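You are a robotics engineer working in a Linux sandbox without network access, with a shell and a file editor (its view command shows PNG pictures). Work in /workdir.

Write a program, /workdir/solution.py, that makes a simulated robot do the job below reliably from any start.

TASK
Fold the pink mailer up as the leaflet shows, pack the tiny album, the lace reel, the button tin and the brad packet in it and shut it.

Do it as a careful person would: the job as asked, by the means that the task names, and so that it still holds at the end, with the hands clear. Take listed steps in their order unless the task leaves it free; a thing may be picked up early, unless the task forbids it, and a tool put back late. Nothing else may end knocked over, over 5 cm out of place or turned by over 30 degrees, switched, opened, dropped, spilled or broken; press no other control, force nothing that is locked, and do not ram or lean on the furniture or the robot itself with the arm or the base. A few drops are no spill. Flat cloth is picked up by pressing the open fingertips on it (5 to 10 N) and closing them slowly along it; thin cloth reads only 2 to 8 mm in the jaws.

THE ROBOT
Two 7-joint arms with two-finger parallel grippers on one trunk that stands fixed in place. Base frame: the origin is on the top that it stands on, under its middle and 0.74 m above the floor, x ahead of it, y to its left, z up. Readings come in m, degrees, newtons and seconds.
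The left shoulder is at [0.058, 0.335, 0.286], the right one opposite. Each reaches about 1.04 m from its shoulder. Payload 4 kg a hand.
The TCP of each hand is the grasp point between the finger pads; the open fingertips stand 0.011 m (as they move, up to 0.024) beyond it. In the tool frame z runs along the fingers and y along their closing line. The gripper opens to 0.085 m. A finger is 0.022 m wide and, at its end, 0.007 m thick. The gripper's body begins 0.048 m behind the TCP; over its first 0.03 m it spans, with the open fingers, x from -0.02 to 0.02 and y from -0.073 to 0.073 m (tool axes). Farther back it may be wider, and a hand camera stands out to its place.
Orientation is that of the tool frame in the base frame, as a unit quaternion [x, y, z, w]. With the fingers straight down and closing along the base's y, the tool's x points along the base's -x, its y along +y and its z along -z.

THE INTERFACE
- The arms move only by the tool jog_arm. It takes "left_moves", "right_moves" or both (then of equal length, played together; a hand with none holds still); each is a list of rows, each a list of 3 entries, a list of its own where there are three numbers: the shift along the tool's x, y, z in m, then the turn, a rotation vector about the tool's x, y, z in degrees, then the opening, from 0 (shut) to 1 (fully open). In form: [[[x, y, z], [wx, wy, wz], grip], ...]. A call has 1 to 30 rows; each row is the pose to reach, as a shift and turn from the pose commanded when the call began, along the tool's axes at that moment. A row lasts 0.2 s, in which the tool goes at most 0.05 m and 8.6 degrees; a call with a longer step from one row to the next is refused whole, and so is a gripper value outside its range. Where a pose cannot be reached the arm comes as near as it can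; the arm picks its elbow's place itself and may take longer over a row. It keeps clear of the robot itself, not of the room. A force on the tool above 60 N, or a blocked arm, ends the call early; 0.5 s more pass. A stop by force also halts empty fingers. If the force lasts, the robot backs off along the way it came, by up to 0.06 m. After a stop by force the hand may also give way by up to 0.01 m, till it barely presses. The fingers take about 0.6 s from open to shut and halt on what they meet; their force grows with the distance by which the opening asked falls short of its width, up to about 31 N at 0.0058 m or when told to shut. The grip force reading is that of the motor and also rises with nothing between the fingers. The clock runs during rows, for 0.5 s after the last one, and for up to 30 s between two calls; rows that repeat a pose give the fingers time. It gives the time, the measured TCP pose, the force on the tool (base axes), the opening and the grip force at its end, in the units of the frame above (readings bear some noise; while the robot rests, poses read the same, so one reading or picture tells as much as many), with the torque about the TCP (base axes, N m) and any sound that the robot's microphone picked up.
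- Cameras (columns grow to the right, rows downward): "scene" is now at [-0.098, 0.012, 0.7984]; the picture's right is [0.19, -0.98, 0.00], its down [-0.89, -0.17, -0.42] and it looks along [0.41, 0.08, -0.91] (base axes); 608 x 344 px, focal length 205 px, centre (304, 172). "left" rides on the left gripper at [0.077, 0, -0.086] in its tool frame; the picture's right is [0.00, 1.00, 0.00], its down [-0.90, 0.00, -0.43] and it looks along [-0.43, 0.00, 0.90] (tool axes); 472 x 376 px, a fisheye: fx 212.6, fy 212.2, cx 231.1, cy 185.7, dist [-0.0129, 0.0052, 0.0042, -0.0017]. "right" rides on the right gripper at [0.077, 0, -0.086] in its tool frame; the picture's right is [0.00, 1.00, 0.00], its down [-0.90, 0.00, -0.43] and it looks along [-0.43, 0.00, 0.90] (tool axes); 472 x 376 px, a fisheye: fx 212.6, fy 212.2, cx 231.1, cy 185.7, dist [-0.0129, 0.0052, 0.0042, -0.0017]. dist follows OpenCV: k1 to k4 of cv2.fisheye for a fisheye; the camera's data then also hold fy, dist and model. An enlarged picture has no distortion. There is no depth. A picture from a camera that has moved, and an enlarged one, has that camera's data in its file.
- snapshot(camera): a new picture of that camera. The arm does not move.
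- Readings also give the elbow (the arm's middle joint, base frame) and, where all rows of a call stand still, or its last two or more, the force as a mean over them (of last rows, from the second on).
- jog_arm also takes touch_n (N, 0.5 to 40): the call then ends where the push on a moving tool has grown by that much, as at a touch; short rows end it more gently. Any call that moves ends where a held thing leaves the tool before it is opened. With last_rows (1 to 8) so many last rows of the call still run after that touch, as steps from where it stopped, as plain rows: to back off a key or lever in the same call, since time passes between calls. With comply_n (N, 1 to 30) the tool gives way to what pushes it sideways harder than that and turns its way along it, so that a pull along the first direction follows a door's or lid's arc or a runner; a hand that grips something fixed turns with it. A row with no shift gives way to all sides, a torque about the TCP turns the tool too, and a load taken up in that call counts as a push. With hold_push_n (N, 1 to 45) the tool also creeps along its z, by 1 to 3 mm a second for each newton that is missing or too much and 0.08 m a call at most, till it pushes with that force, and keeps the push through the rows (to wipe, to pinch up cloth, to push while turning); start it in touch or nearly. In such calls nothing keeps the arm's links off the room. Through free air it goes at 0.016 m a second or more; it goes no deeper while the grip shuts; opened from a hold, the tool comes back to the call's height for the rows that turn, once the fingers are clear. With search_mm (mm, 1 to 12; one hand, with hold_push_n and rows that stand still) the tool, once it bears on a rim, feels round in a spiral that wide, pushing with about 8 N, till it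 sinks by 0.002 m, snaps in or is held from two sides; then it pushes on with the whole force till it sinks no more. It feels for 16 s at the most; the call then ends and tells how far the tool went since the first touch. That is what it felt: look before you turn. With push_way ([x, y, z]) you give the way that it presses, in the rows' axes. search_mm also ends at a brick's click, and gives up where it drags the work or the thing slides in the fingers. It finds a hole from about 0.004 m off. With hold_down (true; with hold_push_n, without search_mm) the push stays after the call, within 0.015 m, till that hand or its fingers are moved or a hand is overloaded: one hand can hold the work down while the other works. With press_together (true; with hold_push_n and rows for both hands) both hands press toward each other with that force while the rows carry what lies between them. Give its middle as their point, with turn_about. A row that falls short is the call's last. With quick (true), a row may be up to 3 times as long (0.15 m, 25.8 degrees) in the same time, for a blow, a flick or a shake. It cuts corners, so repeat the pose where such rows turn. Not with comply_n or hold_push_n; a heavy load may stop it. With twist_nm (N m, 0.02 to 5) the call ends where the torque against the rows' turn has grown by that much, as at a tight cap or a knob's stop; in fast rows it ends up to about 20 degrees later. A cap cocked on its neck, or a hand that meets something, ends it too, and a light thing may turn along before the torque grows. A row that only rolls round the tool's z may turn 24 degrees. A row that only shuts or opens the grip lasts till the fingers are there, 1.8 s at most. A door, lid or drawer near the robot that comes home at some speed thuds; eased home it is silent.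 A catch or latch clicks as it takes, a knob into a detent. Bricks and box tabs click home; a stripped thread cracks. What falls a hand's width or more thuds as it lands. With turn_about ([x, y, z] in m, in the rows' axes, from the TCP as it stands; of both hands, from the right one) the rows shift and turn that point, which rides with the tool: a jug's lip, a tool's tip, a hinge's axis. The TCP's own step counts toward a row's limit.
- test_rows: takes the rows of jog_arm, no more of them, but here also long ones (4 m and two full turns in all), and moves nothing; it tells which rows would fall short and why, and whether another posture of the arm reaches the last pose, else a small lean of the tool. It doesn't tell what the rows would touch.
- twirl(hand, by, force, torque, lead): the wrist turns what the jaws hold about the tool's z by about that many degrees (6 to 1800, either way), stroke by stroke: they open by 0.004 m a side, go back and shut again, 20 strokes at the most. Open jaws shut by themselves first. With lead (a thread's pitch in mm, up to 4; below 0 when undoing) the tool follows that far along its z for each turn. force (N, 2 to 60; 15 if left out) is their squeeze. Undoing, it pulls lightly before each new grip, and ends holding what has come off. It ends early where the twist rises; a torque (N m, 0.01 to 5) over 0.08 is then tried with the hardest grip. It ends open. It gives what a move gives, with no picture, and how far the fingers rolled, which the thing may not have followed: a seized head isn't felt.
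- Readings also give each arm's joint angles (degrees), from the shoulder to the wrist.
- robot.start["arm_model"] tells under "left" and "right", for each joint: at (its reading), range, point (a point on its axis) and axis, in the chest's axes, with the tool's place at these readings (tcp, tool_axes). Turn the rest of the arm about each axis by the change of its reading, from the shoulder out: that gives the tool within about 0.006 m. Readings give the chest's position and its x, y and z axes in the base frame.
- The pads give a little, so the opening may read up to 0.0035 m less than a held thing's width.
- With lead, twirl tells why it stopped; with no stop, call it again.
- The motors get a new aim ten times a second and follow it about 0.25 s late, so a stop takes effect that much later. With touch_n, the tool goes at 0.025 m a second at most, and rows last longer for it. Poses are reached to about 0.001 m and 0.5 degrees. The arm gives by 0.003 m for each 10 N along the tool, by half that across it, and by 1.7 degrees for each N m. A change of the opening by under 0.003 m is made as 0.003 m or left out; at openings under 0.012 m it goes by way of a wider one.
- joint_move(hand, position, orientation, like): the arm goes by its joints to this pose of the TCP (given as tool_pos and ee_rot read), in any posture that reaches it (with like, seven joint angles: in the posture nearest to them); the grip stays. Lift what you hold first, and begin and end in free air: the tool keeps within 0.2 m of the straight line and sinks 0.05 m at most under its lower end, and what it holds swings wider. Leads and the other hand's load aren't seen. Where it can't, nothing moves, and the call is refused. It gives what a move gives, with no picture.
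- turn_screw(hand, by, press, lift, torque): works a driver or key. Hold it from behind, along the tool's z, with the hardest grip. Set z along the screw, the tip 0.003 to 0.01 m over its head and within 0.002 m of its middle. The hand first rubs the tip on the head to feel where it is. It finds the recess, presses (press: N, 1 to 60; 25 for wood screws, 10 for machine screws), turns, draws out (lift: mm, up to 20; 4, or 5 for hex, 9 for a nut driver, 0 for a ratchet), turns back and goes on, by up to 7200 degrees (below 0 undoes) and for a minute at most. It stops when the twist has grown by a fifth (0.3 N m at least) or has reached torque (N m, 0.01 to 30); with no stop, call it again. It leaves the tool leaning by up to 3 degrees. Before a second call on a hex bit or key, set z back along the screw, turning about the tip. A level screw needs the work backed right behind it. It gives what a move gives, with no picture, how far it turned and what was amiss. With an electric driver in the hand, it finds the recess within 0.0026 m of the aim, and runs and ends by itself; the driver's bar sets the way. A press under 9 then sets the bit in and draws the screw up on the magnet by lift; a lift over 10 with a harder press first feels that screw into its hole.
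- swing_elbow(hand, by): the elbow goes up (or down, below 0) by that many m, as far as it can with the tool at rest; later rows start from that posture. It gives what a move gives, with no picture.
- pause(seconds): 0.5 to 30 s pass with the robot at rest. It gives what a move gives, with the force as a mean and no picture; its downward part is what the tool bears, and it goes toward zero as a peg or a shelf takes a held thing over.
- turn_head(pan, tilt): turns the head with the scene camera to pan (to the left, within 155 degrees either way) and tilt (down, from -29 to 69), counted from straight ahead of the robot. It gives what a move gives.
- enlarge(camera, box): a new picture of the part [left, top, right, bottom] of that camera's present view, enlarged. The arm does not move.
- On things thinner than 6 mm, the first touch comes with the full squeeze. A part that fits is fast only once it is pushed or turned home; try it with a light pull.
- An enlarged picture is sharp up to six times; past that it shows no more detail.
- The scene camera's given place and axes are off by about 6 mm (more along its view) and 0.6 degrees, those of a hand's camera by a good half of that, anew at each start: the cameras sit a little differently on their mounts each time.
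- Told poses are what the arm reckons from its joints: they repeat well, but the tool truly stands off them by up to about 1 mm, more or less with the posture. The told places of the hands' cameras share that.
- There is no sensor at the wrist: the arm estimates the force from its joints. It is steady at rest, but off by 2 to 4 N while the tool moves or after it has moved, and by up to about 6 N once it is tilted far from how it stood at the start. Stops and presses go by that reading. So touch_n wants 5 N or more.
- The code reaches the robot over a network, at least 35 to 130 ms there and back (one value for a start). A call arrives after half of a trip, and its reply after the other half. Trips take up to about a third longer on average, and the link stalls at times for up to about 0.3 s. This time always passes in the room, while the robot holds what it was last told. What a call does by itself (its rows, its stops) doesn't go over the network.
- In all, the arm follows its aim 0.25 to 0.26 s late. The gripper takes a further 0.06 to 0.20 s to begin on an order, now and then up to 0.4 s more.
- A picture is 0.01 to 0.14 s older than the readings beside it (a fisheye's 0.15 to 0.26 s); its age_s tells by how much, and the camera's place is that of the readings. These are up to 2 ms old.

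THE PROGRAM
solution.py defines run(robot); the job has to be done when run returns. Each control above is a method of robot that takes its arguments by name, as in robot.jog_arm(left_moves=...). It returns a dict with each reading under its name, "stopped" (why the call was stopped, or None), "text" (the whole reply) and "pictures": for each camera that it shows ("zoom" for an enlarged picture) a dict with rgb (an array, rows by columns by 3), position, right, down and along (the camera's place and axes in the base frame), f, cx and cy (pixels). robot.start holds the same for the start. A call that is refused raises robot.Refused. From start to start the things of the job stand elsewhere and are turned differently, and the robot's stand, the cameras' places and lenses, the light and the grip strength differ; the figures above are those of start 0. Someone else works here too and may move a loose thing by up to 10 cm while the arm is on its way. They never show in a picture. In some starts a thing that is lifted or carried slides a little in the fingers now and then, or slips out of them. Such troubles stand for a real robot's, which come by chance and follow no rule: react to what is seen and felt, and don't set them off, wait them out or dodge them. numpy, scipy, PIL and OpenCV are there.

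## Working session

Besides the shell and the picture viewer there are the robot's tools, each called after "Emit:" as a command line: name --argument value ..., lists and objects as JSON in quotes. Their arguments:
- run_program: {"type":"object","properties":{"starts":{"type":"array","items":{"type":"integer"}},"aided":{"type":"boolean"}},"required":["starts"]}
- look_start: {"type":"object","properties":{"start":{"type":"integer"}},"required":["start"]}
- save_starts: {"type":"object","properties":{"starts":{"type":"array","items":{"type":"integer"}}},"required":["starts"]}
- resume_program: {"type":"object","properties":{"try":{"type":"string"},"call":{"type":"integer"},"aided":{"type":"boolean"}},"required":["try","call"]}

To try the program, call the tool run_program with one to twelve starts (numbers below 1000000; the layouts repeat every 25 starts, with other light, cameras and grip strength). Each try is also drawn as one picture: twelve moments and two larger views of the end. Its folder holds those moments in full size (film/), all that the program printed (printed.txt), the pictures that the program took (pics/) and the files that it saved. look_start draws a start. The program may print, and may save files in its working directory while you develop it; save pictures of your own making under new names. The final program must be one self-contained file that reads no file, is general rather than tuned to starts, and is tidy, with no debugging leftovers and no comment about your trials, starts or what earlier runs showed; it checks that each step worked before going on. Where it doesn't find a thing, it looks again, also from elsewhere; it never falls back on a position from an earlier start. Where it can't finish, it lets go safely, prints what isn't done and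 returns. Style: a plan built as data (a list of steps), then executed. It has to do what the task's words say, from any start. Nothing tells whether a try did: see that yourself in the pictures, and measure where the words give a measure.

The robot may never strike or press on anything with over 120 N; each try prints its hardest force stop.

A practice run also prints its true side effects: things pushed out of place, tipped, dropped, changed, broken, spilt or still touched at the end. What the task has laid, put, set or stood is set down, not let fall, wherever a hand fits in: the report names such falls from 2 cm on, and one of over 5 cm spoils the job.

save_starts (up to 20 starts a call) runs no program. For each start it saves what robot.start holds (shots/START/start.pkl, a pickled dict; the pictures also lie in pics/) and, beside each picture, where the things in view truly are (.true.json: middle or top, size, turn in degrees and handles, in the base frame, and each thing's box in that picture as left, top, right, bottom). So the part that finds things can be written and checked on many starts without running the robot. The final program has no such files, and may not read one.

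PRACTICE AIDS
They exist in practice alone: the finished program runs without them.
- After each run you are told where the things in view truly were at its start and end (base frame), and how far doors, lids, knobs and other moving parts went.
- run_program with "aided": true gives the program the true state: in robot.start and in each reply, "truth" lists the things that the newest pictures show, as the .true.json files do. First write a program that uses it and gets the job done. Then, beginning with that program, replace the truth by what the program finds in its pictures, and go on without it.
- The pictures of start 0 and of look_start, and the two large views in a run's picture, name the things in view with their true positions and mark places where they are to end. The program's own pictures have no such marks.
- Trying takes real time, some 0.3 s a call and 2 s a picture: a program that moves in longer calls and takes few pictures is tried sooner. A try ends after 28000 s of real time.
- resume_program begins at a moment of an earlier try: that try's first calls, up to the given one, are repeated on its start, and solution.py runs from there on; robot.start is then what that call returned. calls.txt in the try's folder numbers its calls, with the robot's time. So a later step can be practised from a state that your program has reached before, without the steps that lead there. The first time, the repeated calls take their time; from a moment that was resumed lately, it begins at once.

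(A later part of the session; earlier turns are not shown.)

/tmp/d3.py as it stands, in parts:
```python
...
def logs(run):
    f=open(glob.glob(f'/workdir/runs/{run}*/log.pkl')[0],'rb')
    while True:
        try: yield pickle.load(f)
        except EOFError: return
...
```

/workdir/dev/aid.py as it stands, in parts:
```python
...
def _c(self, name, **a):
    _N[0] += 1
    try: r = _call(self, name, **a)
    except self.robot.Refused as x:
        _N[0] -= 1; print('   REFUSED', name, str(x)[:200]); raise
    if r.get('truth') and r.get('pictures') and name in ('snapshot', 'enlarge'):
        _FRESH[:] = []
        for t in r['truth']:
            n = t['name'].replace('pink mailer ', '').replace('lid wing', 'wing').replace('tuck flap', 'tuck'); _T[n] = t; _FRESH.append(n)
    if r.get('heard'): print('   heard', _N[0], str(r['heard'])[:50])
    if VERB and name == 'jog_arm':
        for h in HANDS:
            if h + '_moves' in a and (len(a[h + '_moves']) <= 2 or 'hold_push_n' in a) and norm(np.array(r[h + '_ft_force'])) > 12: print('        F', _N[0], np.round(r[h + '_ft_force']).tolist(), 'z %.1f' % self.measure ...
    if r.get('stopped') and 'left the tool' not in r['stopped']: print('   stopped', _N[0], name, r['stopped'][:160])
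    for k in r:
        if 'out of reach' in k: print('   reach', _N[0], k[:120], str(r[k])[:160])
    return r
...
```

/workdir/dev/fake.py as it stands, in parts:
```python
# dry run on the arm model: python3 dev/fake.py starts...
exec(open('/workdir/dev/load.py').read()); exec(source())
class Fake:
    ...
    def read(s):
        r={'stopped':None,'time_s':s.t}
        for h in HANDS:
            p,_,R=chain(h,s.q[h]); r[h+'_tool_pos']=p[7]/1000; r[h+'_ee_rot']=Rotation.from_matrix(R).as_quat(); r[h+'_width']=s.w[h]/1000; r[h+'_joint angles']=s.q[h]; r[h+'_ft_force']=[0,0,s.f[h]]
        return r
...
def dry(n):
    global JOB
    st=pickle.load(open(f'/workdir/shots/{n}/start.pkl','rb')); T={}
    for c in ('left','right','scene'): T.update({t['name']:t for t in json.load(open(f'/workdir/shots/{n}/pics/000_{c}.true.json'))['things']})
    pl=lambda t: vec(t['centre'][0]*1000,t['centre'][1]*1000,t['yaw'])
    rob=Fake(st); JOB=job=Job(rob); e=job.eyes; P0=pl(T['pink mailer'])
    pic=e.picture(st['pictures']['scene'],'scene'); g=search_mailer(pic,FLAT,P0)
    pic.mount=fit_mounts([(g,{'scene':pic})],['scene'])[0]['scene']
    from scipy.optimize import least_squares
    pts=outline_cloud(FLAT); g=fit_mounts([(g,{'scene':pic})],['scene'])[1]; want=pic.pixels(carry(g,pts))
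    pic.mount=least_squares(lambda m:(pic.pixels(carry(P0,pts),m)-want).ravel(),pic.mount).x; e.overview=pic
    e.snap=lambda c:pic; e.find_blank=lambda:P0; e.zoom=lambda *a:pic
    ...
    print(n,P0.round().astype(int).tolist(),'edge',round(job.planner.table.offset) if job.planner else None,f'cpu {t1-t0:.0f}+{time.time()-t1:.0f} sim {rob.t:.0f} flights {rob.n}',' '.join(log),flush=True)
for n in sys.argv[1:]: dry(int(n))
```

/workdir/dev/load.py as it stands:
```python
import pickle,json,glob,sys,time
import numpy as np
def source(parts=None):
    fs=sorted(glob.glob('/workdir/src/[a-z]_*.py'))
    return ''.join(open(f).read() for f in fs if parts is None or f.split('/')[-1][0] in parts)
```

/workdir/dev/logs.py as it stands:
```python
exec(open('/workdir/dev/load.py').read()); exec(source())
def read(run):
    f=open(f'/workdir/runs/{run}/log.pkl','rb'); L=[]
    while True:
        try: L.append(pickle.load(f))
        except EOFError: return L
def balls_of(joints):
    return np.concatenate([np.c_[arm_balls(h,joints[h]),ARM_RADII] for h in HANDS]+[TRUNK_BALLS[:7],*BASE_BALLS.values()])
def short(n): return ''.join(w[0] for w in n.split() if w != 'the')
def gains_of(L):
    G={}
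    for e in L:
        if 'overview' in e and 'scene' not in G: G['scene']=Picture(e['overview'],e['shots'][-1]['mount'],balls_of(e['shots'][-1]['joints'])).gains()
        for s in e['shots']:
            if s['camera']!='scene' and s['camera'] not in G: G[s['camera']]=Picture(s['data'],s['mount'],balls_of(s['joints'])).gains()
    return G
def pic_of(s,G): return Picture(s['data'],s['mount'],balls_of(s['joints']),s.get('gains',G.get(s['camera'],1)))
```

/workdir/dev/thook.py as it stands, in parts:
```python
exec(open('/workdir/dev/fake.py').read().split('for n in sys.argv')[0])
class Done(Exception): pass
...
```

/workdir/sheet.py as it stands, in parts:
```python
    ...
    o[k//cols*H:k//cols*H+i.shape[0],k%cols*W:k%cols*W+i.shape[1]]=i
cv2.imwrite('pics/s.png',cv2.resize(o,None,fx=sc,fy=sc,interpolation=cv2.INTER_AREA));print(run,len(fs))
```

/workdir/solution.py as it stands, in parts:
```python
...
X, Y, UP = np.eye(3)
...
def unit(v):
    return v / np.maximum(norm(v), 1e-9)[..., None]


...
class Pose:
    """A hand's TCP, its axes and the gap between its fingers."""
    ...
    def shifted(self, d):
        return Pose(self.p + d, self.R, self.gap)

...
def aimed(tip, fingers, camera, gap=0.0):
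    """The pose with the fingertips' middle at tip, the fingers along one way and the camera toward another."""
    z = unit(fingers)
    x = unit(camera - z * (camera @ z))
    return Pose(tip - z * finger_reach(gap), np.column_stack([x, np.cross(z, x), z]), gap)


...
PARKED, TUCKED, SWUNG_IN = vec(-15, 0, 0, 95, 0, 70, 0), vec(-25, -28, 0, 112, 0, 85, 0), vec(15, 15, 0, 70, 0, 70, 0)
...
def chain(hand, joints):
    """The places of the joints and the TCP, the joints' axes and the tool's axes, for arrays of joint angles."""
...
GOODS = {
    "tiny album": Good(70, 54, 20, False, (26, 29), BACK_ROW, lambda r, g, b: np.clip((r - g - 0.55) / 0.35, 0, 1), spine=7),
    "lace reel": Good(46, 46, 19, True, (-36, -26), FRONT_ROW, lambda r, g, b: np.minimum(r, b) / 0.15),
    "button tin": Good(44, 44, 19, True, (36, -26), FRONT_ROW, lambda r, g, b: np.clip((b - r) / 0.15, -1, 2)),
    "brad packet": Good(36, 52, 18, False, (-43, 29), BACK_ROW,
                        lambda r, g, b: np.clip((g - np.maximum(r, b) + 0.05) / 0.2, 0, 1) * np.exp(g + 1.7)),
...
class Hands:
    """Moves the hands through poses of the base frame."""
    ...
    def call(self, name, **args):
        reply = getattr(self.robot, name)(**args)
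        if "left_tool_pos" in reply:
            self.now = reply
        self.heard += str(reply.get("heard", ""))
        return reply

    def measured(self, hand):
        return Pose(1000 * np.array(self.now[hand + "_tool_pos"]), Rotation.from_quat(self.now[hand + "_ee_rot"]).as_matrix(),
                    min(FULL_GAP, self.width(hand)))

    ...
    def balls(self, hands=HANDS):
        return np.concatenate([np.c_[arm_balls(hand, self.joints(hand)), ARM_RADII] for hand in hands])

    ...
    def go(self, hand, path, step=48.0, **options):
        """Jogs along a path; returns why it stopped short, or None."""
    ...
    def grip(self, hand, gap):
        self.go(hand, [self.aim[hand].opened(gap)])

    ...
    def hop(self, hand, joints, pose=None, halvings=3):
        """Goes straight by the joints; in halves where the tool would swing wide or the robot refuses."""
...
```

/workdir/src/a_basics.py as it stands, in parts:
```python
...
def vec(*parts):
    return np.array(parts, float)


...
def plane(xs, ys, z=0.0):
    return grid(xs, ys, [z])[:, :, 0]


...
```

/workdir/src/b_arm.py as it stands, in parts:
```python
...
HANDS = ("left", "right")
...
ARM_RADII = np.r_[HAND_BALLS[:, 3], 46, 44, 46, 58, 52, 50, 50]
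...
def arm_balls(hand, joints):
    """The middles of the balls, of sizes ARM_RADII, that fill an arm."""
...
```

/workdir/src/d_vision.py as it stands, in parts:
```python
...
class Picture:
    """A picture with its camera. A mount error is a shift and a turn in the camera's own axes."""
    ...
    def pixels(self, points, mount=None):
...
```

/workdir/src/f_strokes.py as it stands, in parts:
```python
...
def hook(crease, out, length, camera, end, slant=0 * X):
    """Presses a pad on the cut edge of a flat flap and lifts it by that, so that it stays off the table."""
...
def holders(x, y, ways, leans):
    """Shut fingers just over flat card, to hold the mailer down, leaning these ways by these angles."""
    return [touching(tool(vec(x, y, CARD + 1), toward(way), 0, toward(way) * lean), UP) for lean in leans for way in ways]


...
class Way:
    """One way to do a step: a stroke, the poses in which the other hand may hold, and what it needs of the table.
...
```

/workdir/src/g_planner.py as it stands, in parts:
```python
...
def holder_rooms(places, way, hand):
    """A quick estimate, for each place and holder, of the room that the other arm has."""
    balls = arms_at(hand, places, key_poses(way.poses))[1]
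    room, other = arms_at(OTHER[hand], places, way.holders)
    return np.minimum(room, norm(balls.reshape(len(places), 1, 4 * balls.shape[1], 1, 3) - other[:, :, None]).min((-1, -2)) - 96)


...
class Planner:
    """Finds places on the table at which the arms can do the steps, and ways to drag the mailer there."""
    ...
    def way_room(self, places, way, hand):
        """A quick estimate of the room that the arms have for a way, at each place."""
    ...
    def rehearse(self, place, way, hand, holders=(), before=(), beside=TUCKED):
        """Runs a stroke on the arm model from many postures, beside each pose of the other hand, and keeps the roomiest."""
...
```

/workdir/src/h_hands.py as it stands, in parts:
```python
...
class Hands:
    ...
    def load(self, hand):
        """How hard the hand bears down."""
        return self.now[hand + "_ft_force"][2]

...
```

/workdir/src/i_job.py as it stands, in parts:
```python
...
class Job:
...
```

Emit:
resume_program --try "093_start222" --call 36 --aided true

```text
start 222: the program ran to its end; ended at 110 s after 49 calls; force stops 0; side effects: swap box is still touched; picture: runs/099_start222/film.png
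truly, at the start (base frame, m): pink mailer middle [0.245, -0.171, 0.002], turned 112.0 degrees; tiny album middle [0.3, 0.164, 0.014], turned 160.0 degrees; pink mailer inside top [0.241, -0.172, 0.003], turned 112.0 degrees; lace reel middle [0.222, 0.197, 0.014], turned 157.0 degrees; button tin middle [0.339, 0.256, 0.014], turned 149.0 degrees; brad packet middle [0.263, 0.288, 0.013], turned 153.0 degrees; pink mailer front wall middle [0.336, -0.134, 0.002], turned to 0.0 degrees (shut 90.0, open 0.0); pink mailer right front ear middle [0.285, -0.009, 0.002], turned to -0.0 degrees (shut 90.0, open 0.0); pink mailer left front ear middle [0.385, -0.26, 0.002], turned to -0.0 degrees (shut 90.0, open 0.0); wooden goods platter middle [0.282, 0.226, 0.005], turned 157.0 degrees; pink mailer right outer wall middle [0.192, -0.04, 0.002], turned to 0.0 degrees (shut 90.0, open 0.0); pink mailer right wall top middle [0.179, -0.007, 0.002], turned to 0.0 degrees (shut 90.0, open 0.0); pink mailer left outer wall middle [0.297, -0.302, 0.002], turned to 0.0 degrees (shut 90.0, open 0.0); pink mailer right inner wall middle [0.166, 0.026, 0.002], turned to 0.0 degrees (shut 90.0, open 0.0); pink mailer left wall top middle [0.31, -0.335, 0.002], turned to 0.0 degrees (shut 90.0, open 0.0); pink mailer left inner wall middle [0.323, -0.368, 0.002], turned to 0.0 degrees (shut 90.0, open 0.0)
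truly, at the end (base frame, m): pink mailer middle [0.242, -0.175, 0.002], turned 112.0 degrees; tiny album middle [0.3, 0.164, 0.014], turned 160.0 degrees; pink mailer inside top [0.239, -0.176, 0.003], turned 112.0 degrees; lace reel middle [0.222, 0.197, 0.014], turned 157.0 degrees; button tin middle [0.339, 0.256, 0.014], turned 149.0 degrees; brad packet middle [0.263, 0.288, 0.013], turned 153.0 degrees; pink mailer back wall middle [0.15, -0.212, 0.002], turned to 0.1 degrees (shut 90.0, open 0.0); pink mailer left back ear middle [0.202, -0.337, 0.002], turned to 0.0 degrees (shut 90.0, open 0.0); pink mailer left outer wall middle [0.295, -0.306, 0.002], turned to 0.2 degrees (shut 90.0, open 0.0); pink mailer front wall middle [0.324, -0.142, 0.026], turned to 48.3 degrees (shut 90.0, open 0.0); pink mailer left front ear middle [0.374, -0.267, 0.025], turned to 0.0 degrees (shut 90.0, open 0.0); pink mailer lid middle [0.06, -0.249, 0.002], turned to -0.1 degrees (shut 90.0, open 0.0); pink mailer left wall top middle [0.309, -0.339, 0.002], turned to -0.0 degrees (shut 90.0, open 0.0); pink mailer left lid wing middle [0.105, -0.362, 0.002], turned to 0.0 degrees (shut 90.0, open 0.0); pink mailer right back ear middle [0.101, -0.087, 0.002], turned to 0.0 degrees (shut 90.0, open 0.0); pink mailer right outer wall middle [0.189, -0.044, 0.002], turned to 0.1 degrees (shut 90.0, open 0.0)
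truly, parts that move: pink mailer front wall turns from 90 (shut) to 0 (open) degrees: 0 at the start, 0 to 107.1 on the way, 48.3 at the end; pink mailer right front ear turns from 90 (shut) to 0 (open) degrees: -0 at the start, -0 to -0 on the way, 0 at the end; pink mailer left front ear turns from 90 (shut) to 0 (open) degrees: -0 at the start, -0 to -0 on the way, 0 at the end; pink mailer right outer wall turns from 90 (shut) to 0 (open) degrees: 0 at the start, 0 to 0.1 on the way, 0.1 at the end; pink mailer right wall top turns from 90 (shut) to 0 (open) degrees: 0 at the start, 0 to 0 on the way, 0 at the end; pink mailer left outer wall turns from 90 (shut) to 0 (open) degrees: 0 at the start, 0 to 0.2 on the way, 0.2 at the end; pink mailer right inner wall turns from 90 (shut) to 0 (open) degrees: 0 at the start, 0 to 0 on the way, 0 at the end; pink mailer left wall top turns from 90 (shut) to 0 (open) degrees: 0 at the start, 0 to 0 on the way, -0 at the end
        F 43 [-2.0, 12.0, 33.0] z 8.0 w 0.0 
      48 m0.0 F [2, 3, 2] err [-1, 1, 0] w 40 oF [12, -3, 34] otip [-46, 51, 8] box [-1, 0, 0] 
      50 m1.0 F [2, 4, 7] err [0, 0, 1] w 40 oF [12, -3, 34] otip [-46, 51, 8] box [-1, 0, 0] 
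      52 m2.0 F [0, -7, 2] err [-1, -8, 2] w 41 oF [6, -1, 32] otip [-48, 53, 8] box [-2, 3, 0] 
      54 m2.2 F [0, -8, 0] err [-1, -8, 0] w 41 oF [6, -1, 32] otip [-48, 53, 8] box [-3, 3, 0] fw=8
      56 m2.4 F [2, -9, -2] err [-1, -8, 1] w 41 oF [6, 0, 32] otip [-48, 53, 8] box [-3, 3, 0] fw=16
      58 m2.6 F [0, -9, -1] err [-1, -8, 1] w 41 oF [6, 0, 32] otip [-48, 53, 8] box [-3, 3, 0] fw=25
      60 m2.8 F [0, -9, 4] err [-1, -8, 2] w 41 oF [6, 0, 32] otip [-48, 53, 8] box [-3, 3, 0] fw=34
      62 m2.10 F [0, -8, 6] err [-1, -9, 3] w 41 oF [5, 0, 32] otip [-48, 53, 8] box [-3, 4, 0] fw=43
        F 63 [8.0, 2.0, 8.0] z 54.0 w 41.2 
      64 m2.12 F [-2, -8, 8] err [-1, -9, 4] w 41 oF [5, 0, 32] otip [-48, 53, 8] box [-3, 4, 0] fw=51
        F 65 [11.0, 2.0, 12.0] z 59.0 w 41.2 
      66 m2.14 F [-2, -11, 12] err [-1, -10, 5] w 41 oF [5, 0, 32] otip [-48, 53, 8] box [-3, 4, 0] fw=59
        F 67 [9.0, 1.0, 18.0] z 63.6 w 41.2 
      68 m2.16 F [-2, -8, 18] err [-1, -10, 8] w 41 oF [5, 0, 32] otip [-48, 53, 8] box [-3, 4, 0] fw=68
        F 69 [7.0, -0.0, 22.0] z 66.8 w 41.2 
      70 m2.18 F [-3, -7, 22] err [-1, -10, 10] w 41 oF [5, 0, 32] otip [-48, 53, 8] box [-3, 4, 0] fw=77
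      72 m2.20 F [0, 0, 8] err [-1, -2, 3] w 42 oF [5, 0, 32] otip [-48, 53, 8] box [-3, 4, 0] fw=105
      74 m2.22 F [2, 2, 7] err [0, -2, 2] w 42 oF [5, 0, 32] otip [-48, 53, 8] box [-3, 4, 0] fw=107
      76 m3.0 F [3, 2, 5] err [0, -1, 3] w 42 oF [5, 0, 32] otip [-48, 53, 8] box [-3, 4, 0] fw=98
      78 m3.2 F [1, 0, 7] err [0, -3, 3] w 42 oF [5, 0, 32] otip [-48, 53, 8] box [-3, 4, 0] fw=78
      80 m3.4 F [3, 2, 3] err [0, 0, 1] w 40 oF [5, 0, 32] otip [-48, 53, 8] box [-3, 4, 0] fw=49
      82 m3.6 F [1, 2, 2] err [0, 0, 0] w 40 oF [5, 0, 32] otip [-48, 53, 8] box [-3, 4, 0] fw=48
      84 m3.8 F [3, 1, 1] err [0, 0, 0] w 40 oF [5, 0, 32] otip [-48, 53, 8] box [-3, 4, 0] fw=48
#37 t=109 hfwu R9 w0 -> 46 moved [-2, -4, 0] fw=48
stopped for the test
```

```bash
cd /workdir; cat > dev/thook2.py <<'E'
exec(open('/workdir/dev/fake.py').read().split('for n in sys.argv')[0])
def work(self):
    out=[]
    for x in (-90,-45,25,45,70,92):
      for slant in (0,4,8):
        for c in (-1,1):
          for y in (-10,50):
            way=Way(hook(vec(x,-66.5,0),-Y,65,c*X,110,np.sign(x)*X*slant),holders(x,y,tuple(range(0,360,45)),(16,33,50)))
            for hand in HANDS:
                if self.planner.way_room(self.place[None],way,hand)[0]<-60: continue
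                ranks=np.argsort(-np.minimum(holder_rooms(self.place[None],way,hand)[0],60),kind='stable')
                ch=max((self.planner.rehearse(self.place,way,hand,[way.holders[i]]) for i in ranks[:6]),key=lambda c:c.room)
                i=[h is ch.holder for h in way.holders].index(True)
                out.append((round(ch.room),x,slant,c,y,hand,45*(i%8),(16,33,50)[i//8]))
    for s in (0,4,8): print(*sorted([o for o in out if o[2]==s])[::-1][:4],sep='\n')
Job.work=work
Planner.look_ahead=lambda *a:None
dry(18)
E
python3 dev/thook2.py
```

```text
(-10, 70, 0, 1, -10, 'left', 0, 50)
(-10, 70, 0, -1, -10, 'left', 0, 50)
(-12, 25, 0, 1, 50, 'left', 45, 50)
(-12, 25, 0, -1, 50, 'left', 45, 50)
(-6, 92, 4, 1, 50, 'right', 90, 16)
(-6, 92, 4, 1, -10, 'right', 90, 50)
(-6, 92, 4, -1, 50, 'right', 90, 16)
(-6, 92, 4, -1, -10, 'right', 90, 50)
(6, 92, 8, 1, 50, 'right', 45, 33)
(6, 92, 8, 1, -10, 'right', 90, 50)
(6, 92, 8, -1, 50, 'right', 45, 33)
(6, 92, 8, -1, -10, 'right', 90, 50)
18 [254, -181, -27] edge 392 cpu 1+71 sim 30 flights 10 
```

View /workdir/runs/093_start218/film.png

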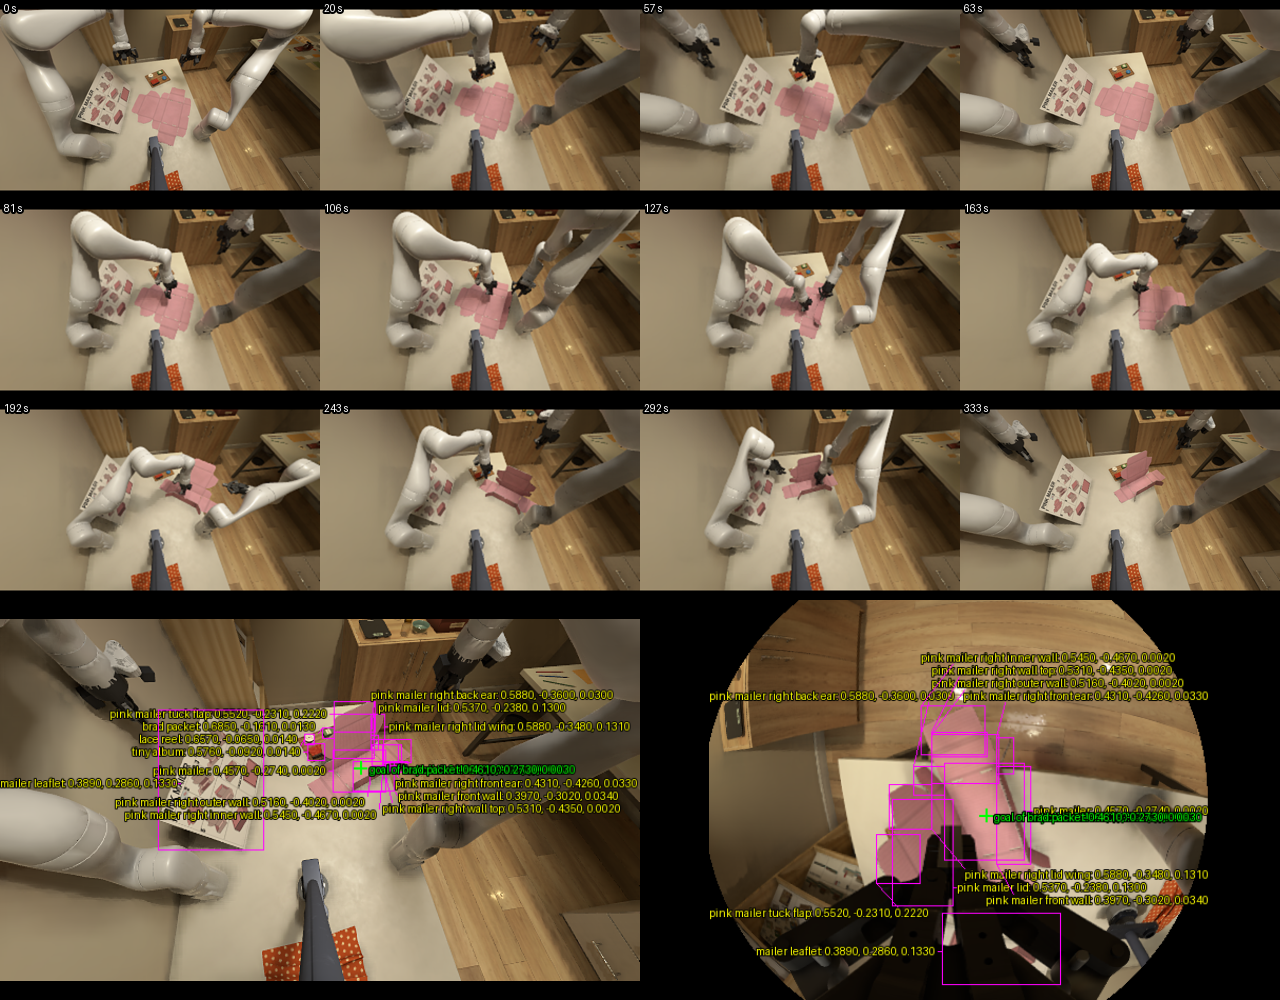

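```bash
cd /workdir; python3 - <<'E'
exec(open('/workdir/dev/load.py').read()); exec(source())
out=[]
for n in list(range(25)):
    T={}
    for c in ('left','right','scene'): T.update({t['name']:t for t in json.load(open(f'/workdir/shots/{n}/pics/000_{c}.true.json'))['things']})
    t=T.get('mailer leaflet'); p=T.get('wooden goods platter')
    print(n, t and (np.round(np.array(t['centre'])*1000).astype(int).tolist(), t['yaw']), 'platter', p and np.round(np.array(p['centre'][:2])*1000).astype(int).tolist(), [k for k in T if 'mailer' not in k and k not in GOODS and 'platter' not in k])
for n in (18,23):
    st=pickle.load(open(f'/workdir/shots/{n}/start.pkl','rb')); pic=Picture(st['pictures']['scene'],np.zeros(6),np.zeros((0,4)))
    xs,ys=np.arange(1000,-500,-2.5),np.arange(900,-700,-2.5); px=pic.pixels(plane(xs,ys)).astype(np.float32)
    im=cv2.remap(st['pictures']['scene']['rgb'],px[...,0],px[...,1],cv2.INTER_LINEAR)
    for v in range(-400,1000,200):
        r=int((1000-v)/2.5); cv2.line(im,(0,r),(12,r),(0,0,255),1); cv2.putText(im,str(v),(14,r+4),0,.4,(0,0,255))
    for v in range(-600,900,200):
        c=int((900-v)/2.5); cv2.line(im,(c,0),(c,600),(0,0,255),1); cv2.putText(im,str(v),(c+2,12),0,.4,(0,0,255))
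    out.append(im)
cv2.imwrite('pics/s.png',np.hstack(out)[...,::-1])
E
```

```text
0 None platter [282, 273] []
1 None platter [254, 278] []
2 None platter [260, 204] []
3 None platter [219, 154] []
4 None platter [316, 168] []
5 None platter [271, 281] []
6 None platter [289, 338] []
7 None platter None []
8 None platter [358, 174] []
9 None platter [299, 202] []
10 None platter [290, 104] []
11 None platter [393, 343] []
12 None platter [311, 176] []
13 None platter [285, 236] []
14 None platter [370, 344] []
15 None platter [404, 224] []
16 None platter None []
17 None platter [154, 147] []
18 ([388, 271, 133], -14.0) platter [630, -127] []
19 None platter [329, 199] []
20 None platter [262, 180] []
21 None platter [372, 212] []
22 None platter [282, 226] []
23 ([225, -40, 136], -100.0) platter [561, -81] []
24 None platter [296, 271] []
```

View /workdir/pics/s.png

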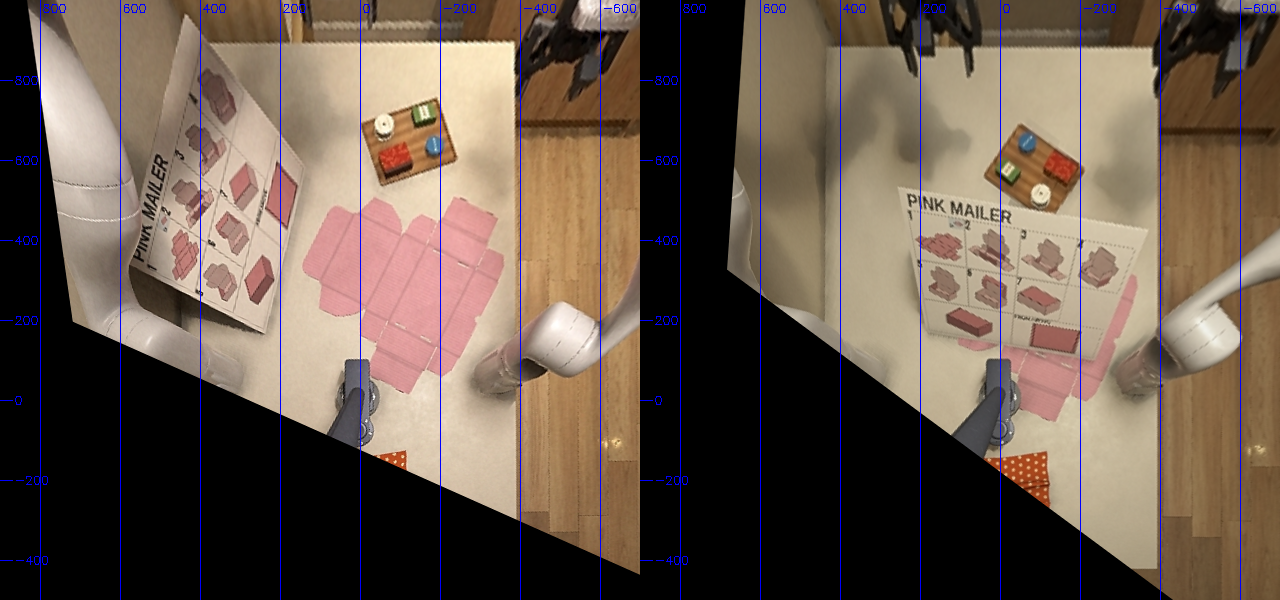

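```bash
cd /workdir; cat > /tmp/probe.py <<'E'
exec(open('/workdir/dev/load.py').read())
s=source()+'''
def run(robot):
    h=Hands(robot); a=h.aim['left']
    h.go('left',[a.shifted(UP*200)])
    goal=aimed(vec(520,380,480),unit(vec(0.25,1,-0.3)),UP,0)
    h.go('left',[goal])
    why=h.go('left',[goal.shifted(Y*450)],10,touch_n=8)
    print(why,h.measured('left').tip,h.now['left_elbow'],h.now['left_ft_force'])
    h.go('left',[goal])
'''
open('/workdir/solution.py','w').write(s)
E
python3 /tmp/probe.py
```

```text
(no output)
```

Emit:
run_program --starts '[18]' --aided true

```text
start 18: the program ran to its end; ended at 5 s after 4 calls; force stops 0; side effects: none; picture: runs/100_start18/film.png
truly, at the start (base frame, m): pink mailer middle [0.254, -0.181, 0.002], turned -27.0 degrees; tiny album middle [0.576, -0.092, 0.014], turned 21.0 degrees; pink mailer inside top [0.256, -0.177, 0.003], turned -27.0 degrees; lace reel middle [0.657, -0.065, 0.014], turned 18.0 degrees; button tin middle [0.607, -0.187, 0.014], turned 10.0 degrees; brad packet middle [0.685, -0.161, 0.013], turned 14.0 degrees; pink mailer right inner wall middle [0.443, -0.278, 0.002], turned to 0.0 degrees (shut 90.0, open 0.0); pink mailer right wall top middle [0.412, -0.262, 0.002], turned to 0.0 degrees (shut 90.0, open 0.0); pink mailer right outer wall middle [0.38, -0.246, 0.002], turned to 0.0 degrees (shut 90.0, open 0.0); pink mailer right front ear middle [0.33, -0.33, 0.002], turned to -0.0 degrees (shut 90.0, open 0.0); pink mailer right back ear middle [0.419, -0.156, 0.002], turned to 0.0 degrees (shut 90.0, open 0.0); pink mailer right lid wing middle [0.453, -0.061, 0.002], turned to 0.0 degrees (shut 90.0, open 0.0); wooden goods platter middle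 [0.63, -0.127, 0.005], turned 18.0 degrees; pink mailer tuck flap middle [0.387, 0.077, 0.002], turned to -0.0 degrees (shut 90.0, open 0.0); pink mailer lid middle [0.344, -0.006, 0.002], turned to 0.0 degrees (shut 90.0, open 0.0); mailer leaflet middle [0.388, 0.271, 0.133], turned -14.0 degrees
truly, at the end (base frame, m): pink mailer middle [0.254, -0.181, 0.002], turned -27.0 degrees; tiny album middle [0.576, -0.092, 0.014], turned 21.0 degrees; pink mailer inside top [0.256, -0.177, 0.003], turned -27.0 degrees; lace reel middle [0.657, -0.065, 0.014], turned 18.0 degrees; button tin middle [0.607, -0.187, 0.014], turned 10.0 degrees; brad packet middle [0.685, -0.161, 0.013], turned 14.0 degrees; pink mailer right inner wall middle [0.443, -0.278, 0.002], turned to 0.0 degrees (shut 90.0, open 0.0); pink mailer right wall top middle [0.412, -0.262, 0.002], turned to 0.0 degrees (shut 90.0, open 0.0); pink mailer right outer wall middle [0.38, -0.246, 0.002], turned to 0.0 degrees (shut 90.0, open 0.0); pink mailer right front ear middle [0.33, -0.33, 0.002], turned to -0.0 degrees (shut 90.0, open 0.0); pink mailer right back ear middle [0.419, -0.156, 0.002], turned to 0.0 degrees (shut 90.0, open 0.0); wooden goods platter middle [0.63, -0.127, 0.005], turned 18.0 degrees; pink mailer right lid wing middle [0.453, -0.061, 0.002], turned to 0.0 degrees (shut 90.0, open 0.0); pink mailer front wall middle [0.209, -0.269, 0.002], turned to 0.0 degrees (shut 90.0, open 0.0); pink mailer back wall middle [0.3, -0.093, 0.002], turned to -0.0 degrees (shut 90.0, open 0.0); mailer leaflet middle [0.388, 0.271, 0.133], turned -14.0 degrees
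truly, parts that move: pink mailer right inner wall turns from 90 (shut) to 0 (open) degrees: 0 at the start, 0 to 0 on the way, 0 at the end; pink mailer right wall top turns from 90 (shut) to 0 (open) degrees: 0 at the start, 0 to 0 on the way, 0 at the end; pink mailer right outer wall turns from 90 (shut) to 0 (open) degrees: 0 at the start, 0 to 0 on the way, 0 at the end; pink mailer right front ear turns from 90 (shut) to 0 (open) degrees: -0 at the start, -0 to -0 on the way, -0 at the end; pink mailer right back ear turns from 90 (shut) to 0 (open) degrees: 0 at the start, 0 to 0 on the way, 0 at the end; pink mailer right lid wing turns from 90 (shut) to 0 (open) degrees: 0 at the start, 0 to 0 on the way, 0 at the end; pink mailer tuck flap turns from 90 (shut) to 0 (open) degrees: -0 at the start, -0 to -0 on the way, -0 at the end; pink mailer lid turns from 90 (shut) to 0 (open) degrees: 0 at the start, 0 to 0 on the way, 0 at the end
left hand out of reach, approached as far as the arm can [539.03035076  38.42625528 397.42245422] [0.307, 0.185, 0.5939] [-0.9, -0.8, 0.3]
```

```bash
cd /workdir; cat > /tmp/probe.py <<'E'
exec(open('/workdir/dev/load.py').read())
s=source()+'''
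def run(robot):
    h=Hands(robot)
    def pose(q): p,_,R=chain('left',q); return Pose(p[7],R,0)
    q=vec(0,5,0,85,0,20,0); print(pose(q).p, h.hop('left',q))
    why=h.go('left',[pose(q+vec(-a,0,0,0,0,0,0)) for a in range(0,70,3)],25,touch_n=10)
    print(why,h.measured('left').tip,h.now['left_elbow'],h.now['left_ft_force'],h.balls(['left'])[:,[1,3]].sum(1).max())
    h.hop('left',q)
'''
open('/workdir/solution.py','w').write(s)
E
python3 /tmp/probe.py
```

```text
(no output)
```

Emit:
run_program --starts '[18]'

```text
start 18: the program ran to its end; ended at 14 s after 3 calls; force stops 0; side effects: none; picture: runs/101_start18/film.png
truly, at the start (base frame, m): pink mailer middle [0.254, -0.181, 0.002], turned -27.0 degrees; tiny album middle [0.576, -0.092, 0.014], turned 21.0 degrees; pink mailer inside top [0.256, -0.177, 0.003], turned -27.0 degrees; lace reel middle [0.657, -0.065, 0.014], turned 18.0 degrees; button tin middle [0.607, -0.187, 0.014], turned 10.0 degrees; brad packet middle [0.685, -0.161, 0.013], turned 14.0 degrees; pink mailer right inner wall middle [0.443, -0.278, 0.002], turned to 0.0 degrees (shut 90.0, open 0.0); pink mailer right wall top middle [0.412, -0.262, 0.002], turned to 0.0 degrees (shut 90.0, open 0.0); pink mailer right outer wall middle [0.38, -0.246, 0.002], turned to 0.0 degrees (shut 90.0, open 0.0); pink mailer right front ear middle [0.33, -0.33, 0.002], turned to -0.0 degrees (shut 90.0, open 0.0); pink mailer right back ear middle [0.419, -0.156, 0.002], turned to 0.0 degrees (shut 90.0, open 0.0); pink mailer right lid wing middle [0.453, -0.061, 0.002], turned to 0.0 degrees (shut 90.0, open 0.0); wooden goods platter middle [0.63, -0.127, 0.005], turned 18.0 degrees; pink mailer tuck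 flap middle [0.387, 0.077, 0.002], turned to -0.0 degrees (shut 90.0, open 0.0); pink mailer lid middle [0.344, -0.006, 0.002], turned to 0.0 degrees (shut 90.0, open 0.0); mailer leaflet middle [0.388, 0.271, 0.133], turned -14.0 degrees
truly, at the end (base frame, m): pink mailer middle [0.254, -0.181, 0.002], turned -27.0 degrees; tiny album middle [0.576, -0.092, 0.014], turned 21.0 degrees; pink mailer inside top [0.256, -0.177, 0.003], turned -27.0 degrees; lace reel middle [0.657, -0.065, 0.014], turned 18.0 degrees; button tin middle [0.607, -0.187, 0.014], turned 10.0 degrees; brad packet middle [0.685, -0.161, 0.013], turned 14.0 degrees; pink mailer right inner wall middle [0.443, -0.278, 0.002], turned to 0.0 degrees (shut 90.0, open 0.0); pink mailer right wall top middle [0.412, -0.262, 0.002], turned to 0.0 degrees (shut 90.0, open 0.0); pink mailer right outer wall middle [0.38, -0.246, 0.002], turned to 0.0 degrees (shut 90.0, open 0.0); pink mailer right front ear middle [0.33, -0.33, 0.002], turned to -0.0 degrees (shut 90.0, open 0.0); pink mailer right back ear middle [0.419, -0.156, 0.002], turned to 0.0 degrees (shut 90.0, open 0.0); wooden goods platter middle [0.63, -0.127, 0.005], turned 18.0 degrees; pink mailer right lid wing middle [0.453, -0.061, 0.002], turned to 0.0 degrees (shut 90.0, open 0.0); pink mailer front wall middle [0.209, -0.269, 0.002], turned to 0.0 degrees (shut 90.0, open 0.0); pink mailer back wall middle [0.3, -0.093, 0.002], turned to -0.0 degrees (shut 90.0, open 0.0); pink mailer lid middle [0.344, -0.006, 0.002], turned to 0.0 degrees (shut 90.0, open 0.0)
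truly, parts that move: pink mailer right inner wall turns from 90 (shut) to 0 (open) degrees: 0 at the start, 0 to 0 on the way, 0 at the end; pink mailer right wall top turns from 90 (shut) to 0 (open) degrees: 0 at the start, 0 to 0 on the way, 0 at the end; pink mailer right outer wall turns from 90 (shut) to 0 (open) degrees: 0 at the start, 0 to 0 on the way, 0 at the end; pink mailer right front ear turns from 90 (shut) to 0 (open) degrees: -0 at the start, -0 to -0 on the way, -0 at the end; pink mailer right back ear turns from 90 (shut) to 0 (open) degrees: 0 at the start, 0 to 0 on the way, 0 at the end; pink mailer right lid wing turns from 90 (shut) to 0 (open) degrees: 0 at the start, 0 to 0 on the way, 0 at the end; pink mailer tuck flap turns from 90 (shut) to 0 (open) degrees: -0 at the start, -0 to -0 on the way, -0 at the end; pink mailer lid turns from 90 (shut) to 0 (open) degrees: 0 at the start, 0 to 0 on the way, 0 at the end
[701.52743383 330.         599.54273354] True
stopped in row 6 (left hand): the force on the tool changed by as much as was asked; the commanded pose now lies on the row's line, as far along as the tool got [721.0156235  397.33731498 591.10718741] [0.0957, 0.3339, 0.705] [-1.9, -2.4, -0.7] 458.6128222645994
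```

View /workdir/runs/101_start18/film.png

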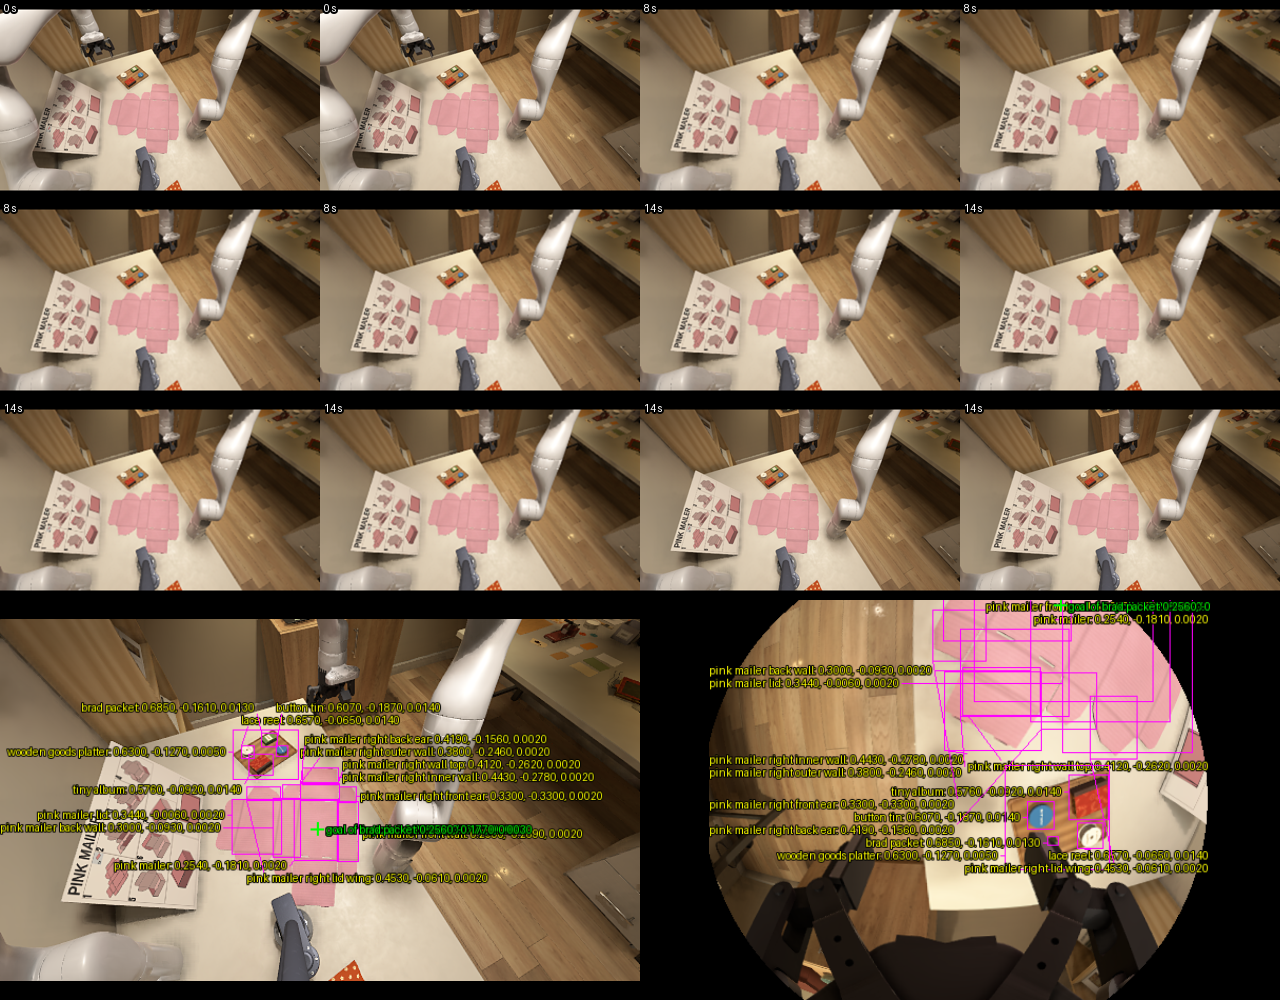

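```bash
cd /workdir; cat > /tmp/probe.py <<'E'
exec(open('/workdir/dev/load.py').read())
s=source()+'''
def run(robot):
    h=Hands(robot)
    def pose(q): p,_,R=chain('left',q); return Pose(p[7],R,0)
    for q in (vec(0,5,0,85,0,20,0),vec(0,0,0,95,0,70,0)):
        print(pose(q).p, h.hop('left',q)); h.grip('left',0)
        why=h.go('left',[pose(q+vec(-a,0,0,0,0,0,0)) for a in range(0,80,3)],25,touch_n=22)
        b=h.balls(['left']); i=b[:,[1,3]].sum(1).argmax()
        print(why and why[:60],h.measured('left').tip,h.now['left_elbow'],h.now['left_ft_force'],i,b[i].round())
        robot.snapshot(camera='left')
        h.hop('left',q)
'''
open('/workdir/solution.py','w').write(s)
E
python3 /tmp/probe.py
```

```text
(no output)
```

Emit:
run_program --starts '[18]' --aided true

```text
start 18: the program ran to its end; ended at 24 s after 10 calls; force stops 0; side effects: none; picture: runs/102_start18/film.png
truly, at the start (base frame, m): pink mailer middle [0.254, -0.181, 0.002], turned -27.0 degrees; tiny album middle [0.576, -0.092, 0.014], turned 21.0 degrees; pink mailer inside top [0.256, -0.177, 0.003], turned -27.0 degrees; lace reel middle [0.657, -0.065, 0.014], turned 18.0 degrees; button tin middle [0.607, -0.187, 0.014], turned 10.0 degrees; brad packet middle [0.685, -0.161, 0.013], turned 14.0 degrees; pink mailer right inner wall middle [0.443, -0.278, 0.002], turned to 0.0 degrees (shut 90.0, open 0.0); pink mailer right wall top middle [0.412, -0.262, 0.002], turned to 0.0 degrees (shut 90.0, open 0.0); pink mailer right outer wall middle [0.38, -0.246, 0.002], turned to 0.0 degrees (shut 90.0, open 0.0); pink mailer right front ear middle [0.33, -0.33, 0.002], turned to -0.0 degrees (shut 90.0, open 0.0); pink mailer right back ear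 middle [0.419, -0.156, 0.002], turned to 0.0 degrees (shut 90.0, open 0.0); pink mailer right lid wing middle [0.453, -0.061, 0.002], turned to 0.0 degrees (shut 90.0, open 0.0); wooden goods platter middle [0.63, -0.127, 0.005], turned 18.0 degrees; pink mailer tuck flap middle [0.387, 0.077, 0.002], turned to -0.0 degrees (shut 90.0, open 0.0); pink mailer lid middle [0.344, -0.006, 0.002], turned to 0.0 degrees (shut 90.0, open 0.0); mailer leaflet middle [0.388, 0.271, 0.133], turned -14.0 degrees
truly, at the end (base frame, m): pink mailer middle [0.254, -0.181, 0.002], turned -27.0 degrees; tiny album middle [0.576, -0.092, 0.014], turned 21.0 degrees; pink mailer inside top [0.256, -0.177, 0.003], turned -27.0 degrees; lace reel middle [0.657, -0.065, 0.014], turned 18.0 degrees; button tin middle [0.607, -0.187, 0.014], turned 10.0 degrees; brad packet middle [0.685, -0.161, 0.013], turned 14.0 degrees; pink mailer right inner wall middle [0.443, -0.278, 0.002], turned to 0.0 degrees (shut 90.0, open 0.0); pink mailer right wall top middle [0.412, -0.262, 0.002], turned to 0.0 degrees (shut 90.0, open 0.0); pink mailer right outer wall middle [0.38, -0.246, 0.002], turned to 0.0 degrees (shut 90.0, open 0.0); pink mailer right front ear middle [0.33, -0.33, 0.002], turned to -0.0 degrees (shut 90.0, open 0.0); pink mailer right back ear middle [0.419, -0.156, 0.002], turned to 0.0 degrees (shut 90.0, open 0.0); mailer leaflet middle [0.388, 0.271, 0.133], turned -14.0 degrees; wooden goods platter middle [0.63, -0.127, 0.005], turned 18.0 degrees; pink mailer right lid wing middle [0.453, -0.061, 0.002], turned to 0.0 degrees (shut 90.0, open 0.0); pink mailer front wall middle [0.209, -0.269, 0.002], turned to 0.0 degrees (shut 90.0, open 0.0); pink mailer back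 wall middle [0.3, -0.093, 0.002], turned to -0.0 degrees (shut 90.0, open 0.0)
truly, parts that move: pink mailer right inner wall turns from 90 (shut) to 0 (open) degrees: 0 at the start, 0 to 0 on the way, 0 at the end; pink mailer right wall top turns from 90 (shut) to 0 (open) degrees: 0 at the start, 0 to 0 on the way, 0 at the end; pink mailer right outer wall turns from 90 (shut) to 0 (open) degrees: 0 at the start, 0 to 0 on the way, 0 at the end; pink mailer right front ear turns from 90 (shut) to 0 (open) degrees: -0 at the start, -0 to -0 on the way, -0 at the end; pink mailer right back ear turns from 90 (shut) to 0 (open) degrees: 0 at the start, 0 to 0 on the way, 0 at the end; pink mailer right lid wing turns from 90 (shut) to 0 (open) degrees: 0 at the start, 0 to 0 on the way, 0 at the end; pink mailer tuck flap turns from 90 (shut) to 0 (open) degrees: -0 at the start, -0 to -0 on the way, -0 at the end; pink mailer lid turns from 90 (shut) to 0 (open) degrees: 0 at the start, 0 to 0 on the way, 0 at the end
[701.52743383 330.         599.54273354] True
stopped in row 7 (left hand): the force on the tool changed  [720.63614622 399.73074807 590.88817942] [0.0971, 0.3321, 0.705] [-2.5, -1.9, -0.3] 3 [641. 437. 618.  22.]
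[452.90962966 330.         380.67905354] True
stopped in row 5 (left hand): the force on the tool changed  [454.24497626 392.5964715  357.32607093] [0.0591, 0.3351, 0.7071] [-1.7, -0.6, 0.8] 3 [425. 435. 432.  22.]
```

```bash
cd /workdir; python3 - <<'E'
exec(open('/workdir/dev/logs.py').read())
L=read('093_start218')
for e in L:
    for s in e['shots'][:12]:
        b=arm_balls('left',s['joints']['left']); i=(b[:,1]+ARM_RADII).argmax()
        print(e['kind'],s['n'],s['joints']['left'].round().astype(int).tolist(),i,round((b[:,1]+ARM_RADII).max()))
    if s['n']>70: break
E
sed -n 1,8p runs/093_start218/calls.txt
```

```text
cal 8 [56, 23, 1, 83, -2, 66, -77] 19 339
cal 9 [56, 23, 1, 83, -2, 66, -77] 19 339
cal 11 [79, 23, -2, 83, 3, 66, -104] 19 332
cal 12 [79, 23, -2, 83, 3, 66, -104] 19 332
cal 14 [66, 22, -3, 85, 1, 66, 89] 19 338
cal 15 [66, 22, -3, 85, 1, 66, 89] 19 338
cal 18 [-3, 1, 5, 94, 4, 71, 84] 5 456
cal 19 [-3, 1, 5, 94, 4, 71, 84] 5 456
cal 21 [-3, 1, 5, 94, 4, 71, 84] 5 456
cal 22 [-3, 1, 5, 94, 4, 71, 84] 5 456
cal 24 [-3, 1, 5, 94, 4, 71, 84] 5 456
cal 25 [-3, 1, 5, 94, 4, 71, 84] 5 456
good 28 [-3, 1, 5, 94, 4, 71, 84] 5 456
good 29 [-3, 1, 5, 94, 4, 71, 84] 5 456
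good 30 [-3, 1, 5, 94, 4, 71, 84] 5 456
good 31 [-3, 1, 5, 94, 4, 71, 84] 5 456
good 32 [-3, 1, 5, 94, 4, 71, 84] 5 456
good 33 [-3, 1, 5, 94, 4, 71, 84] 5 456
good 34 [-3, 1, 5, 94, 4, 71, 84] 5 456
good 35 [-3, 1, 5, 94, 4, 71, 84] 5 456
good 36 [-3, 1, 5, 94, 4, 71, 84] 5 456
track 39 [54, 38, 1, 91, -21, 45, -102] 19 317
track 42 [52, 47, -2, 94, -24, 33, -96] 19 307
track 49 [52, 47, -2, 94, -24, 33, -96] 19 307
track 52 [59, 30, 0, 107, -24, 36, -104] 19 325
track 55 [55, 41, -5, 110, -29, 22, -96] 19 311
track 63 [55, 41, -5, 110, -29, 22, -96] 19 311
track 67 [57, 51, -39, 72, 32, 68, 109] 19 298
track 72 [74, 50, 18, 62, -14, 70, -107] 19 286
1 2.4 s joint_move
2 6.2 s joint_move
3 7.4 s turn_head
4 7.5 s snapshot
5 8.0 s enlarge
6 8.2 s enlarge
7 20.1 s joint_move
8 20.2 s enlarge
```

```bash
cd /workdir; cat > /tmp/probe.py <<'E'
exec(open('/workdir/dev/load.py').read())
s=source()+'''
def run(robot):
    h=Hands(robot)
    print(h.hop('left',np.r_[PARKED[:6],84]))
    print('\\n'.join(l for l in h.now['text'].split('\\n') if not l.startswith('right') and not l.startswith('truth'))[:1200])
    print(h.call('pause',seconds=1)['left_ft_force'])
'''
open('/workdir/solution.py','w').write(s)
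E
python3 /tmp/probe.py
```

```text
(no output)
```

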